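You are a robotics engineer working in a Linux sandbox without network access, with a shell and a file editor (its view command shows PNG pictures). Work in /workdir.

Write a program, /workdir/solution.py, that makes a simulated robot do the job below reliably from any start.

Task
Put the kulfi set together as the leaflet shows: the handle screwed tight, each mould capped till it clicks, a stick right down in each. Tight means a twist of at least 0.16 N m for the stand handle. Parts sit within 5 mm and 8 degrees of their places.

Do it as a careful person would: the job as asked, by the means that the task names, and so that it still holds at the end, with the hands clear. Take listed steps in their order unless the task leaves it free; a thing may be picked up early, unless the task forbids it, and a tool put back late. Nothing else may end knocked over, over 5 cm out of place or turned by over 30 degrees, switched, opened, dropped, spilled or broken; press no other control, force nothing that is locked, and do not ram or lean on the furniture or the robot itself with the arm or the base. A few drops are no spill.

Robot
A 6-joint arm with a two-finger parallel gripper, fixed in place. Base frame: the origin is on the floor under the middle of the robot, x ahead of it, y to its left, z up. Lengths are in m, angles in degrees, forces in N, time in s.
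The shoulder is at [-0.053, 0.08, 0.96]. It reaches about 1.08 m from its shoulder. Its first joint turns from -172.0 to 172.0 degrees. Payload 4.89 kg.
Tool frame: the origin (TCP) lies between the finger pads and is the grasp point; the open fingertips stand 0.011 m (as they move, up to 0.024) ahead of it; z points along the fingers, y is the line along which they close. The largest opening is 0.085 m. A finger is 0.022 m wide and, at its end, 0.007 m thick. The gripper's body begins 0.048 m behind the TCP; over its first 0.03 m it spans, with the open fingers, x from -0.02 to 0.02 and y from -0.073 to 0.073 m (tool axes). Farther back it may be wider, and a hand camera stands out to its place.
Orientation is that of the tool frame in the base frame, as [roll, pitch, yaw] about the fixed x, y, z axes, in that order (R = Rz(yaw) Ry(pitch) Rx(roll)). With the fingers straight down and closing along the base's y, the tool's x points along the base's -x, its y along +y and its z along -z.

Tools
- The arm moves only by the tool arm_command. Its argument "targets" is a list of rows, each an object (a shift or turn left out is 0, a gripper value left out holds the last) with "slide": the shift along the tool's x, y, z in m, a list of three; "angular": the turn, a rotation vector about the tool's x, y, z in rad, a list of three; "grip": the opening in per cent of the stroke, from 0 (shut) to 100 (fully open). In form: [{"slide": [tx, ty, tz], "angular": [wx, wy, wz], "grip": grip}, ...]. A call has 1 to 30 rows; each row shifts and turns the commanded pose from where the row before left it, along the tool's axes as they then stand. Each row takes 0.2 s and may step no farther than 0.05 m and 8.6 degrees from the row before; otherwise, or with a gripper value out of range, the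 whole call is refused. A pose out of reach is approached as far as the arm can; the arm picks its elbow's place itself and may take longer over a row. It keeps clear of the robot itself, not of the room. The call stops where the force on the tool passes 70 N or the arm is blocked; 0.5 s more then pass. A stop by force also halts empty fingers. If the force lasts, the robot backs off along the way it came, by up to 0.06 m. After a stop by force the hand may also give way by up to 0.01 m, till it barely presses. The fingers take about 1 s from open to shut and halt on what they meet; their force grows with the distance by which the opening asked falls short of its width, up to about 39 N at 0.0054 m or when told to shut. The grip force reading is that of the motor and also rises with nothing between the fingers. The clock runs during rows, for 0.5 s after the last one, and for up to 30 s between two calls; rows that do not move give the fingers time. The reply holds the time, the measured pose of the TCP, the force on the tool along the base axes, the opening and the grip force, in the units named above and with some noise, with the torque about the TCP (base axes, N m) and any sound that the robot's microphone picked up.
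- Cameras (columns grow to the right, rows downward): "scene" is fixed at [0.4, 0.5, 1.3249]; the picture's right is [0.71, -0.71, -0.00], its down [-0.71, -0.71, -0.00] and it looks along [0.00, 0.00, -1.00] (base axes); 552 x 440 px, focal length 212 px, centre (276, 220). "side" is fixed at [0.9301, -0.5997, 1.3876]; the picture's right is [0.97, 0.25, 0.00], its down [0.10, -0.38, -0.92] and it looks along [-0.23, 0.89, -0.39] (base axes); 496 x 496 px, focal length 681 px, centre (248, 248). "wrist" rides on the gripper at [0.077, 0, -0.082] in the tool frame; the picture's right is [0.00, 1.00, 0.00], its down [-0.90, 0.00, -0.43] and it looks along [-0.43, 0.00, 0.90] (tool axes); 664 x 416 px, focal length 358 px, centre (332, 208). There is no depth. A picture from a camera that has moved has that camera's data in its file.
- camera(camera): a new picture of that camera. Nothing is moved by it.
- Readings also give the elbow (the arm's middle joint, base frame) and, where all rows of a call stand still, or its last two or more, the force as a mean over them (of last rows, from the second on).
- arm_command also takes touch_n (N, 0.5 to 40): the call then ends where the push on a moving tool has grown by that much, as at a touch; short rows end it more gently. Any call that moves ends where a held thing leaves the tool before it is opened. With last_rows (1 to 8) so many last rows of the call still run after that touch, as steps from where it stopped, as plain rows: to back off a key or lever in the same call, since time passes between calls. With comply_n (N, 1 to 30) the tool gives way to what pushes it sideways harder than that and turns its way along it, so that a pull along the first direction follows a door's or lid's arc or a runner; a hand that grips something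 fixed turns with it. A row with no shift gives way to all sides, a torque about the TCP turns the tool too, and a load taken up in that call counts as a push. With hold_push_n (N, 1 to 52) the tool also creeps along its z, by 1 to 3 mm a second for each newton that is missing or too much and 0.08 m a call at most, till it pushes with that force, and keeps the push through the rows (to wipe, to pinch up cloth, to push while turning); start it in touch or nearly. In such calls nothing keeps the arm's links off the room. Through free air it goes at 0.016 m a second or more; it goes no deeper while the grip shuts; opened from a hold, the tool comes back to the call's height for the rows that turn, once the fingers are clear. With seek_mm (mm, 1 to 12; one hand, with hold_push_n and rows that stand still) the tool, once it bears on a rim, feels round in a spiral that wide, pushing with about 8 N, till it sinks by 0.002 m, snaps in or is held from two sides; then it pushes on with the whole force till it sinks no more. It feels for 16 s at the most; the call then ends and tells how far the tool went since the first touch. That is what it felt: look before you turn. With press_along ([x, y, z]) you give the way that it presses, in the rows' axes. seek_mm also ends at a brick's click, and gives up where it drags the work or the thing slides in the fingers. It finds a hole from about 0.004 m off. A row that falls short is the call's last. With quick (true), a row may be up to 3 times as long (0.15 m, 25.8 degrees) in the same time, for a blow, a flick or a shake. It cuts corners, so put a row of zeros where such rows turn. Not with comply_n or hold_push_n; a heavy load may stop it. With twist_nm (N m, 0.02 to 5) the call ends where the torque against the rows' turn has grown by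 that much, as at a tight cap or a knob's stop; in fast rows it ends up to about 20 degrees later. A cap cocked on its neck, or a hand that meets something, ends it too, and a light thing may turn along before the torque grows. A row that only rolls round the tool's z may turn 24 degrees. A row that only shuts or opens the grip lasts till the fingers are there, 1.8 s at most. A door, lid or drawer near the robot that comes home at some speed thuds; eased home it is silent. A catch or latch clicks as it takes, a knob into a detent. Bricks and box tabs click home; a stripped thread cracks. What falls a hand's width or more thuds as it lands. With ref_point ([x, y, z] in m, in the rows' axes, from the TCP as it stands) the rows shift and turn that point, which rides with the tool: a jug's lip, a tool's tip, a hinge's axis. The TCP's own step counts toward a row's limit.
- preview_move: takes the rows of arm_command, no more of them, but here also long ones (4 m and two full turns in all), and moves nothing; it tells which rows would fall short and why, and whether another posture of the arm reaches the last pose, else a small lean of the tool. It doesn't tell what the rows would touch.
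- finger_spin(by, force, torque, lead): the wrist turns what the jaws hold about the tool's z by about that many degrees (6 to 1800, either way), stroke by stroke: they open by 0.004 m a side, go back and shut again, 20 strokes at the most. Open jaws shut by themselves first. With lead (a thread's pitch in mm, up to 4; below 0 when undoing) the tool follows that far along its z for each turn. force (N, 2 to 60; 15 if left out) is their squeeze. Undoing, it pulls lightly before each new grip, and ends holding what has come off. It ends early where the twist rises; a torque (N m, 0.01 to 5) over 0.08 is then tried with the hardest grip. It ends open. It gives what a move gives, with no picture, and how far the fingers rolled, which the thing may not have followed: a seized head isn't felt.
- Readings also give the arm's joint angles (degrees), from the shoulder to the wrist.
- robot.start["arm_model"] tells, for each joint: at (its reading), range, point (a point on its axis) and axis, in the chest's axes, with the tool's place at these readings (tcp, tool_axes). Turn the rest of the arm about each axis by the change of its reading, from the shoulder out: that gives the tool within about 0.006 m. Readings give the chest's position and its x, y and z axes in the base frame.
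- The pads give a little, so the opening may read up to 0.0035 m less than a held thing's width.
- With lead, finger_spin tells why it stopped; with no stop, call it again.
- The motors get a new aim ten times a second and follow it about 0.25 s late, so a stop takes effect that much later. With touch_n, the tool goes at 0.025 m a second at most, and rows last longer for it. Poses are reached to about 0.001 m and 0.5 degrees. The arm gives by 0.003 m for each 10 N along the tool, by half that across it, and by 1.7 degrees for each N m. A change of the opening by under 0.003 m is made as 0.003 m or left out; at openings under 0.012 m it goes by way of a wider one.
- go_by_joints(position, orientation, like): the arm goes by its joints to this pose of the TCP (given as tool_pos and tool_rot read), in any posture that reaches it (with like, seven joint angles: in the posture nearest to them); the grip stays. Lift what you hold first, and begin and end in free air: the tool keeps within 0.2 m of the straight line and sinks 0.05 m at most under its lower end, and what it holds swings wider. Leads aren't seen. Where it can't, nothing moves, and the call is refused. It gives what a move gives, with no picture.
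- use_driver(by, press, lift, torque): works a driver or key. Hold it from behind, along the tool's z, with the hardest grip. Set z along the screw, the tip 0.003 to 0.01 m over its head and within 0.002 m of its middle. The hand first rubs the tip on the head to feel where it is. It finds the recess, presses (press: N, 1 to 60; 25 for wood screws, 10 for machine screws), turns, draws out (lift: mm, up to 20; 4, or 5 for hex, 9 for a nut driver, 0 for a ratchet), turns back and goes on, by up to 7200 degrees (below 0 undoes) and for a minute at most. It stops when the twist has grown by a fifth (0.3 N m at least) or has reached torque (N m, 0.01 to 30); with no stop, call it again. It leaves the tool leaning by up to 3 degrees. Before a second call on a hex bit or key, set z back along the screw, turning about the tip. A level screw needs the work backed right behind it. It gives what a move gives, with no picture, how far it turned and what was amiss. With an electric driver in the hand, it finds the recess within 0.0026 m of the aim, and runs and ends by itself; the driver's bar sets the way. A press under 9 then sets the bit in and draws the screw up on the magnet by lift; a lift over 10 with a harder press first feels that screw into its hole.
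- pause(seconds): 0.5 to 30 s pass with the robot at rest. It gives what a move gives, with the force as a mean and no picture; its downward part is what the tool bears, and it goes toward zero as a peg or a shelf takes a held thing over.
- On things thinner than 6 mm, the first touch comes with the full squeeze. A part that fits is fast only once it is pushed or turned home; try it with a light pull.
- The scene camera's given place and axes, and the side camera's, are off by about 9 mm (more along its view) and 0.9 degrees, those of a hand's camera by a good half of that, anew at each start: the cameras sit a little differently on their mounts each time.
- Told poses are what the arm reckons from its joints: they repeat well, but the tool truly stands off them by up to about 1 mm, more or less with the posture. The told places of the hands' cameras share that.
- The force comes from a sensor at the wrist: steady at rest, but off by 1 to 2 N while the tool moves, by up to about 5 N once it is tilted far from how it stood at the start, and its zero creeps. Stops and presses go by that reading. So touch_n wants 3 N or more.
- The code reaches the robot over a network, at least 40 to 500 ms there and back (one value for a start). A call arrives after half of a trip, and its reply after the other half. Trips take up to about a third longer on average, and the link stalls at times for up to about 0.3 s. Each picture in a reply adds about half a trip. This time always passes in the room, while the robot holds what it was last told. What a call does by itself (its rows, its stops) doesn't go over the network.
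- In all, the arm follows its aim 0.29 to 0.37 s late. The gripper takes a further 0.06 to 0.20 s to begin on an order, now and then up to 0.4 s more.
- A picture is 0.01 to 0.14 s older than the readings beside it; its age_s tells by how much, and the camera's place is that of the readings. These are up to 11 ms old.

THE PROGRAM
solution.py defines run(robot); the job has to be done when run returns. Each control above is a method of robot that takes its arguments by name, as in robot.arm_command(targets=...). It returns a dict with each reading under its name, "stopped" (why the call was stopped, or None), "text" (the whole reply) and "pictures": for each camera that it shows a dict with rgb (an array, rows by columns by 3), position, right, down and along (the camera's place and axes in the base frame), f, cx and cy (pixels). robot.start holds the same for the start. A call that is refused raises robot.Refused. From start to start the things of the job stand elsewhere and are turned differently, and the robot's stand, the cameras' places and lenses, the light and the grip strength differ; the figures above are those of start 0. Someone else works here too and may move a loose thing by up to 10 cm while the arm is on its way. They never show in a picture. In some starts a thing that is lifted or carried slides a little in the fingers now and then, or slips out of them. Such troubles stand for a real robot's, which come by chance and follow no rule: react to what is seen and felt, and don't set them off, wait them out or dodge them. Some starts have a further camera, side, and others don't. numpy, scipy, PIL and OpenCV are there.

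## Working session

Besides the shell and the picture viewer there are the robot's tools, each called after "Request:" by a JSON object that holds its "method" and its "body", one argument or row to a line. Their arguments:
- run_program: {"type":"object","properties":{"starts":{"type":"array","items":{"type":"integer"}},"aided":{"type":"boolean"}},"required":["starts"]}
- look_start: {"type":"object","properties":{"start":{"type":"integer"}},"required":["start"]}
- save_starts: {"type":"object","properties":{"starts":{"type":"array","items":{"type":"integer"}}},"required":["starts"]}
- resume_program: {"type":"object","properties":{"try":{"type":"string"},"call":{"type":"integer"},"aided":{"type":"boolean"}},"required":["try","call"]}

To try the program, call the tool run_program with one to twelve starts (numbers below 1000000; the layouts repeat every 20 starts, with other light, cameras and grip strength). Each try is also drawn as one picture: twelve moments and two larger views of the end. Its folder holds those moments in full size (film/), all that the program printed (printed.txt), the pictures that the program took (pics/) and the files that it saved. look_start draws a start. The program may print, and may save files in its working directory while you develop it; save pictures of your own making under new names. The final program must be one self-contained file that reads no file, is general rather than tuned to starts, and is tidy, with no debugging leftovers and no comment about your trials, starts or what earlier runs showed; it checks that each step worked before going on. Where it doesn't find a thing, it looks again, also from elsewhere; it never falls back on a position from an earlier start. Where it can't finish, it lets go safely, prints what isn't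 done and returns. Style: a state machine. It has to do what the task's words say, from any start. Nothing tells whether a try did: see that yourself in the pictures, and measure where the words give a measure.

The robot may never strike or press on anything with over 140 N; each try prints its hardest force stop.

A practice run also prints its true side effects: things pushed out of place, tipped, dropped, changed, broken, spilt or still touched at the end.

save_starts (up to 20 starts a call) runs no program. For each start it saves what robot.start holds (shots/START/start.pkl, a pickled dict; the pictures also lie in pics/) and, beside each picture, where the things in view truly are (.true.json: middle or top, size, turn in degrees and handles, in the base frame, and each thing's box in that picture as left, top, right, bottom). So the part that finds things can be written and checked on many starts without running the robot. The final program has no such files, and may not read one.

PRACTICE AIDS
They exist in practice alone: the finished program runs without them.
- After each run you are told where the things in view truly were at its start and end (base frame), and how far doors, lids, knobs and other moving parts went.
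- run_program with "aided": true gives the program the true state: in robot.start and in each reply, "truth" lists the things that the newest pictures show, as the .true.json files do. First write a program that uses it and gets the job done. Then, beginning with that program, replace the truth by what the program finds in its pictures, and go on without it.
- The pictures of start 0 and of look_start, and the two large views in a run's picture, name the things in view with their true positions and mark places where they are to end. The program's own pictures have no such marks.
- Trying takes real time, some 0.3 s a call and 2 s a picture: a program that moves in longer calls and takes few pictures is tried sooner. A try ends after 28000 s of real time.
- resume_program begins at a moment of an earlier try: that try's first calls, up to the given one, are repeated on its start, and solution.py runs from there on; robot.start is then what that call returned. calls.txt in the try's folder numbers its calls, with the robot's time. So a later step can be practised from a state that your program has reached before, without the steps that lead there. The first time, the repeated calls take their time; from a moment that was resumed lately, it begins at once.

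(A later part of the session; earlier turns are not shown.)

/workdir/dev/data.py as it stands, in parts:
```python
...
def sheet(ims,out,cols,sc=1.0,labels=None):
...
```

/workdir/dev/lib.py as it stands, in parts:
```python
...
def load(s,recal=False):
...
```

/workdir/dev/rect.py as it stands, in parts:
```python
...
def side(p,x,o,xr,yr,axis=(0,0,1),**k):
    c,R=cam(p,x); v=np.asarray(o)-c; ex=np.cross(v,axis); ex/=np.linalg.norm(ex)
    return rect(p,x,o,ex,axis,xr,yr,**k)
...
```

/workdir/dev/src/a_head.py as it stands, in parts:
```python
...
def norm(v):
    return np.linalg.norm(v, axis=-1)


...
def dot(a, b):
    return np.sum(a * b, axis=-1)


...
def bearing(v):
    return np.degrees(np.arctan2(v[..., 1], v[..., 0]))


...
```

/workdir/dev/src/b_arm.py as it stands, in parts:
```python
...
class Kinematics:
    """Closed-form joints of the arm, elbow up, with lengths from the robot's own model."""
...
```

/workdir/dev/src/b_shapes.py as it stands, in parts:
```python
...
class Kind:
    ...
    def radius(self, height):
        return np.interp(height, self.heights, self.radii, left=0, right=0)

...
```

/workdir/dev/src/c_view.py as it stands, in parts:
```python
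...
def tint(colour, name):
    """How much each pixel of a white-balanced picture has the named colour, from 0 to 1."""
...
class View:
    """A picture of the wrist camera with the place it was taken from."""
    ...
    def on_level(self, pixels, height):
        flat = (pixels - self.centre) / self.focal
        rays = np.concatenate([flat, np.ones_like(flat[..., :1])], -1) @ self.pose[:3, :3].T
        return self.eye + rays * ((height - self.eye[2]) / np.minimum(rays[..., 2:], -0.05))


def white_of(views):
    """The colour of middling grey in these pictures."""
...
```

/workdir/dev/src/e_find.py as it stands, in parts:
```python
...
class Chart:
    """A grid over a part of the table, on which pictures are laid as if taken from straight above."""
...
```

View /workdir/v/s.png

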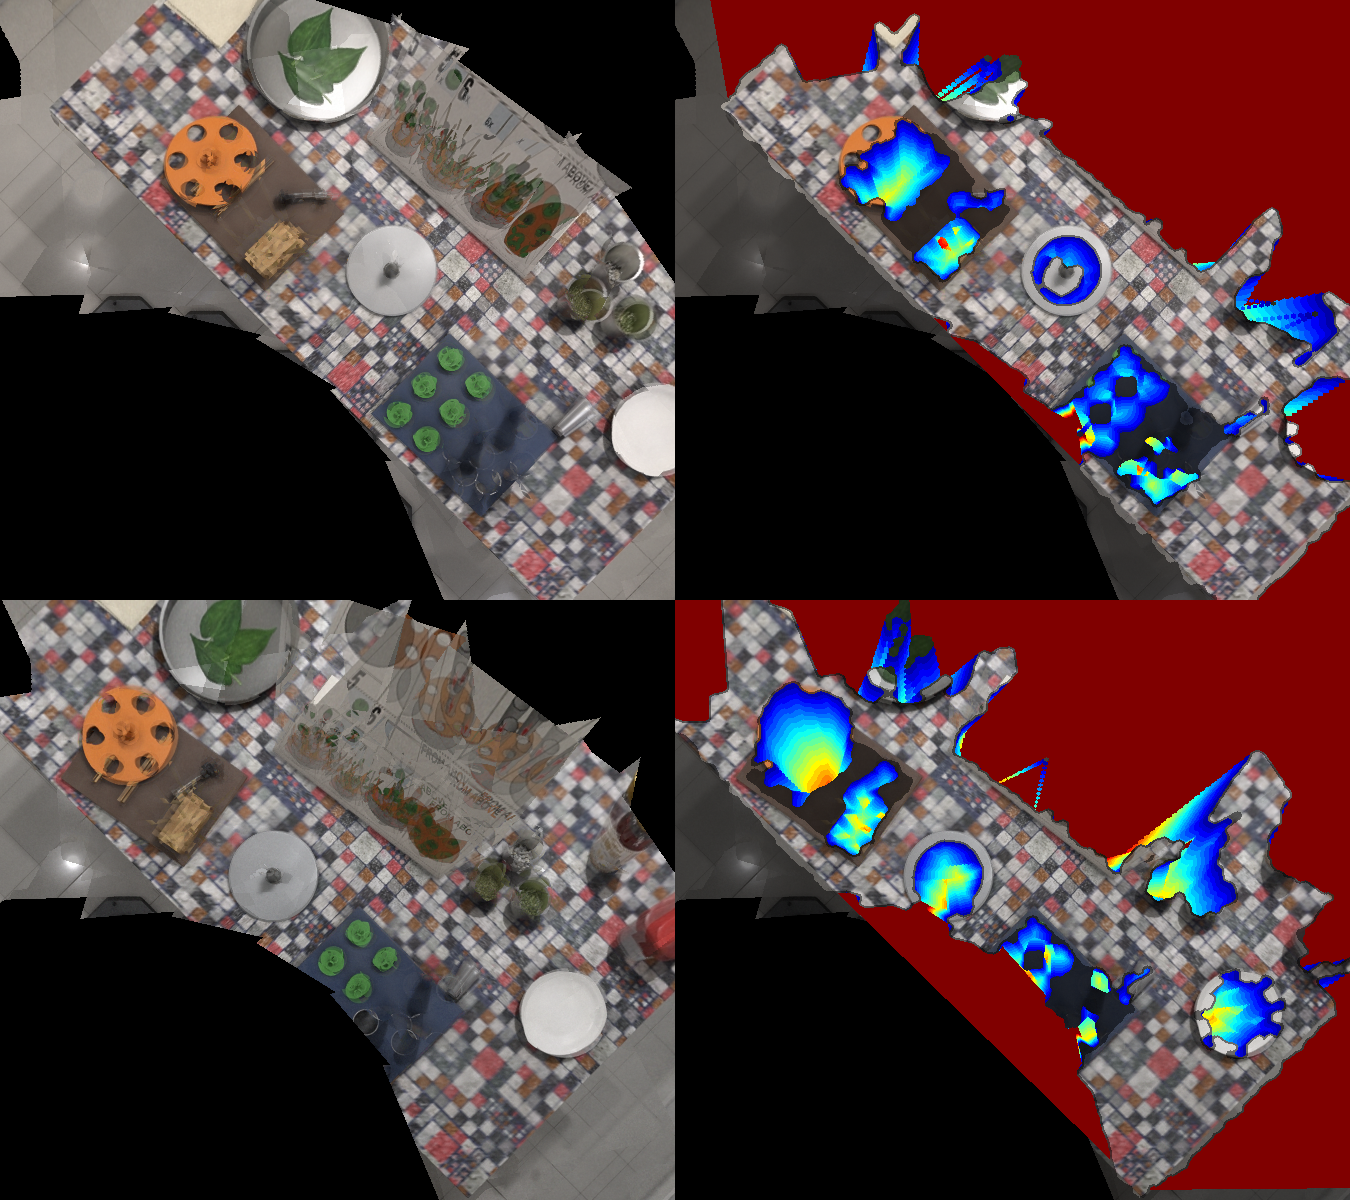

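```bash
cd /workdir/dev; export OMP_NUM_THREADS=1 OPENBLAS_NUM_THREADS=1; cat > src/f_terrain.py <<'E'
# ---------------------------------------------------------------- what is in the way

def disc(radius):
    return cv2.getStructuringElement(cv2.MORPH_ELLIPSE, (2 * radius + 1,) * 2)


def bare_cloth(views, chart, height):
    """Where the table's cloth lies bare: there its pattern is the same from every side."""
    def mean(image):
        return cv2.blur(image, (11, 11))

    layers = []
    for view in views:
        colour = cv2.GaussianBlur(chart.lay(view, view.colour, height), (0, 0), 0.7)
        detail = colour - cv2.GaussianBlur(colour, (0, 0), 2.5)
        detail /= np.sqrt(cv2.blur(dot(detail, detail), (5, 5)) + 0.001)[..., None]
        layers.append((view.eye, cv2.erode(chart.lay(view, view.clear, height), disc(5)), detail))
    alike, count = 0, 0.1
    for (eye, clear, detail), (other_eye, other_clear, other_detail) in itertools.combinations(layers, 2):
        if 0.1 < norm(eye - other_eye) < 0.5:
            alike = alike + clear * other_clear * mean(dot(detail, other_detail))
            count = count + clear * other_clear
    bare = cv2.morphologyEx(np.uint8(alike > 0.4 * count), cv2.MORPH_OPEN, disc(7))
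    labels = ndimage.label(bare)[0]
    return bare & (np.bincount(labels.ravel())[labels] > 2500)


E
cat > t10.py <<'E'
from lib import *
ims=[]
for s in map(int,sys.argv[1:]):
    V,h,T,M,st=load(s); vs=[v for v in V if v.tag.startswith('survey')]
    ch=Chart(np.array([-0.2,0.0]),np.array([1.15,1.2]),0.002)
    t=time.process_time(); B=bare_cloth(vs,ch,h); print(time.process_time()-t)
    st=np.stack([np.where(ch.lay(v,v.clear,h)[...,None]>.99,ch.lay(v,v.rgb,h),np.nan) for v in vs]); 
    import warnings; warnings.simplefilter('ignore'); o=np.nan_to_num(np.nanmedian(st,0)).astype(np.uint8)
    c=o//2+np.uint8([80,0,80]); c[B>0]=o[B>0]
    ims+=[c[::-1]]
sheet(ims,'/workdir/v/s.png',3,0.8)
E
python t10.py 100 107 102 112 115 116
```

```text
0.6104193600000001
0.47842822000000007
0.5410260290000002
0.47261191800000013
0.49553357399999953
0.5131959659999996
```

View /workdir/v/s.png

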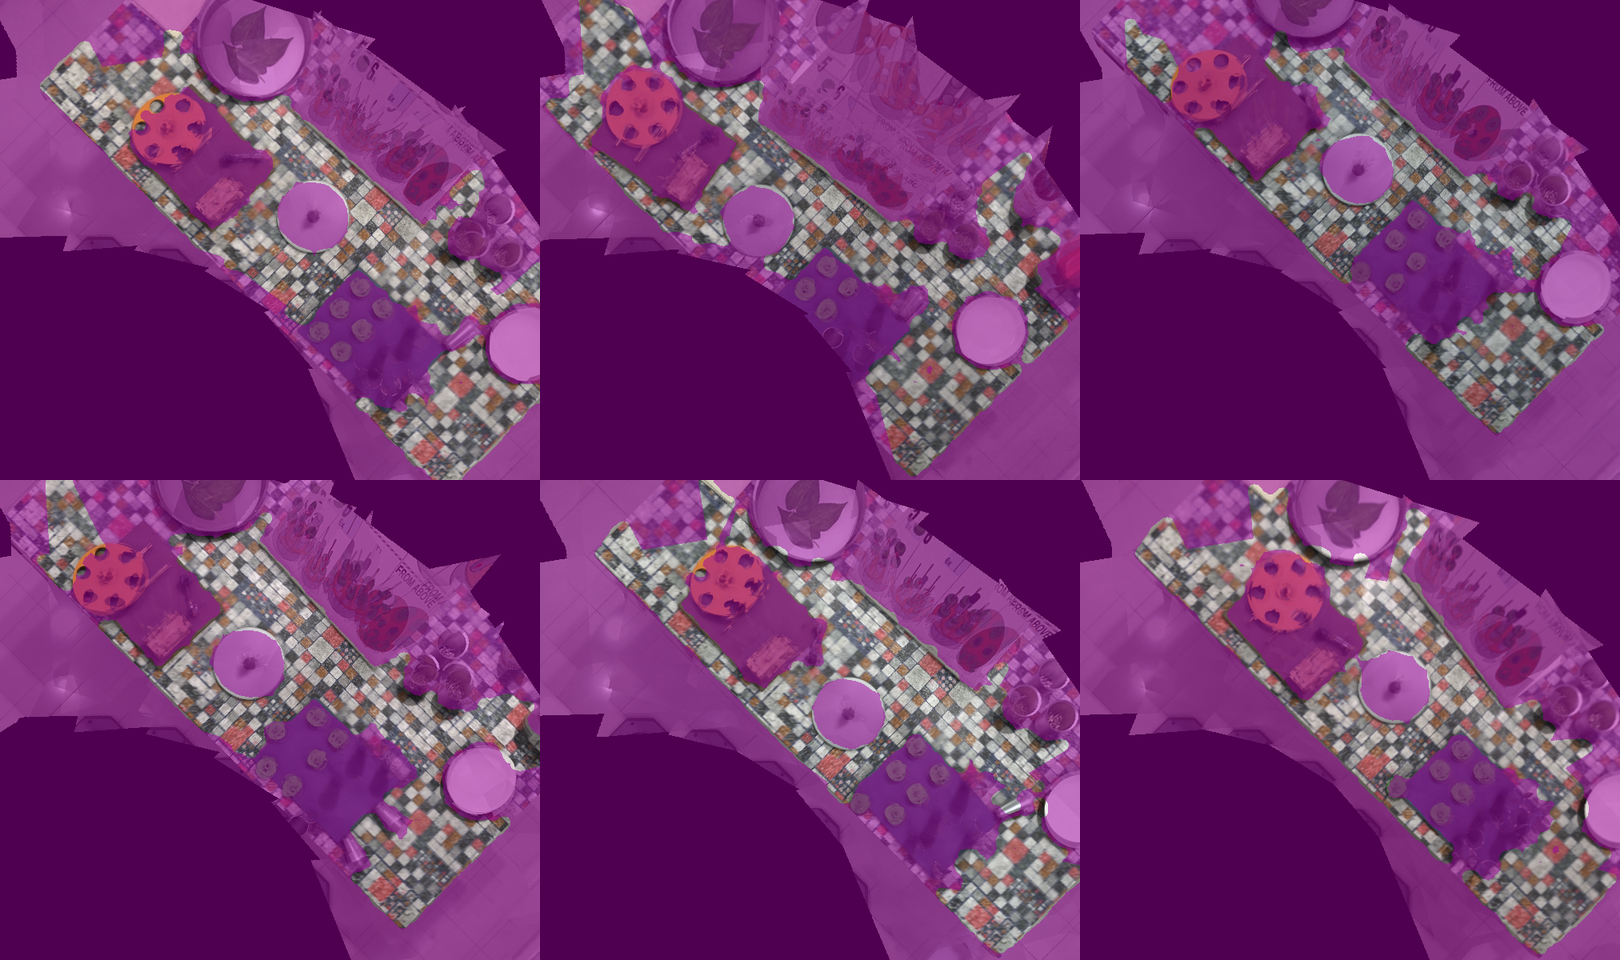

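```bash
cd /workdir/dev; export OMP_NUM_THREADS=1 OPENBLAS_NUM_THREADS=1; cat > t11.py <<'E'
from lib import *
for s in range(20):
    st=pickle.load(open(f'/workdir/shots/{s}/start.pkl','rb')); V,h,T,M,_=load(100+s); kin=Kinematics(st)
    v=View(st['pictures']['scene'],None,None); W=white_of([v]); col=(v.rgb/W).astype(np.float32)
    out=[]
    for n in('orange','green'):
        m=cv2.morphologyEx(np.uint8(tint(col,n)>.5),cv2.MORPH_OPEN,np.ones((2,2)))
        px=np.argwhere(m)[:,::-1]; X=v.on_level(px,0.78); r=kin.radius(X); b=bearing(X-kin.base)[(r>.4)&(r<1.1)]
        out.append((len(b),np.percentile(b,[10,50,90]).round().tolist() if len(b) else None))
    A=np.array([t['centre'] for L in T.values() for t in L]); b=bearing(A-kin.base)
    print(s,st['tool_pos'],kin.base.round(3),out,'true',b.min().round(),b[0].round(),b.max().round(),'r',kin.radius(A).min().round(2))
E
python t11.py
```

```text
0 [0.2657, 0.5211, 1.0176] [ 0.06 -0.    0.96] [(3785, [41.0, 77.0, 81.0]), (3825, [28.0, 35.0, 70.0])] true 17.0 52.0 80.0 r 0.66
1 [0.4541, 0.4432, 1.0399] [0.06 0.   0.96] [(2783, [79.0, 83.0, 87.0]), (1292, [36.0, 42.0, 45.0])] true 23.0 56.0 84.0 r 0.65
2 [0.5451, 0.1304, 1.0416] [ 0.06 -0.    0.96] [(4565, [83.0, 86.0, 89.0]), (1107, [45.0, 51.0, 79.0])] true 32.0 61.0 87.0 r 0.68
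3 [0.446, 0.2011, 1.1125] [ 0.06 -0.    0.96] [(710, [-35.0, -23.0, 87.0]), (120, [39.0, 51.0, 76.0])] true 27.0 63.0 91.0 r 0.68
4 [0.5214, 0.3351, 1.0288] [ 0.06 -0.    0.96] [(3900, [78.0, 83.0, 88.0]), (3449, [39.0, 51.0, 79.0])] true 21.0 61.0 83.0 r 0.55
5 [0.5816, 0.2806, 1.0114] [0.06 0.   0.96] [(3126, [57.0, 94.0, 98.0]), (1633, [48.0, 54.0, 60.0])] true 32.0 66.0 95.0 r 0.6
6 [0.6053, 0.1377, 1.1042] [0.06 0.   0.96] [(2004, [83.0, 87.0, 91.0]), (655, [40.0, 46.0, 53.0])] true 23.0 58.0 86.0 r 0.66
7 [0.443, 0.272, 1.1036] [ 0.06 -0.    0.96] [(2729, [85.0, 90.0, 94.0]), (1741, [44.0, 55.0, 81.0])] true 27.0 66.0 90.0 r 0.54
8 [0.4086, 0.2127, 1.0979] [0.06 0.   0.96] [(3015, [84.0, 88.0, 91.0]), (893, [42.0, 47.0, 50.0])] true 30.0 60.0 88.0 r 0.72
9 [0.3212, 0.3059, 1.0262] [0.06 0.   0.96] [(2436, [60.0, 94.0, 98.0]), (1786, [43.0, 52.0, 81.0])] true 27.0 62.0 95.0 r 0.57
10 [0.5594, 0.039, 1.0916] [0.06 0.   0.96] [(2208, [82.0, 86.0, 90.0]), (692, [34.0, 41.0, 61.0])] true 19.0 56.0 86.0 r 0.64
11 [0.5578, 0.0601, 1.0703] [0.06 0.   0.96] [(2581, [74.0, 79.0, 83.0]), (906, [31.0, 37.0, 56.0])] true 17.0 51.0 78.0 r 0.61
12 [0.2796, 0.5035, 1.0875] [0.06 0.   0.96] [(1710, [85.0, 89.0, 93.0]), (1074, [42.0, 48.0, 53.0])] true 24.0 64.0 89.0 r 0.63
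13 [0.5961, 0.0925, 1.0468] [0.06 0.   0.96] [(2491, [88.0, 93.0, 97.0]), (762, [43.0, 49.0, 63.0])] true 28.0 62.0 92.0 r 0.57
14 [0.4193, 0.2652, 1.0494] [0.06 0.   0.96] [(2106, [79.0, 84.0, 88.0]), (969, [38.0, 46.0, 62.0])] true 26.0 61.0 84.0 r 0.61
15 [0.5598, 0.0266, 1.0145] [ 0.06 -0.    0.96] [(2582, [74.0, 77.0, 81.0]), (684, [31.0, 36.0, 42.0])] true 17.0 50.0 78.0 r 0.67
16 [0.2977, 0.3705, 1.0925] [0.06 0.   0.96] [(3778, [45.0, 74.0, 78.0]), (1826, [30.0, 37.0, 68.0])] true 19.0 52.0 74.0 r 0.68
17 [0.5823, 0.1248, 1.0675] [ 0.06 -0.    0.96] [(2738, [70.0, 75.0, 79.0]), (1459, [34.0, 40.0, 68.0])] true 17.0 53.0 76.0 r 0.66
18 [0.5594, -0.0975, 1.0849] [0.06 0.   0.96] [(1932, [80.0, 85.0, 90.0]), (756, [34.0, 41.0, 57.0])] true 20.0 57.0 86.0 r 0.6
19 [0.5138, 0.2241, 1.0113] [0.06 0.   0.96] [(2903, [79.0, 83.0, 87.0]), (1106, [34.0, 41.0, 51.0])] true 19.0 57.0 83.0 r 0.58
```

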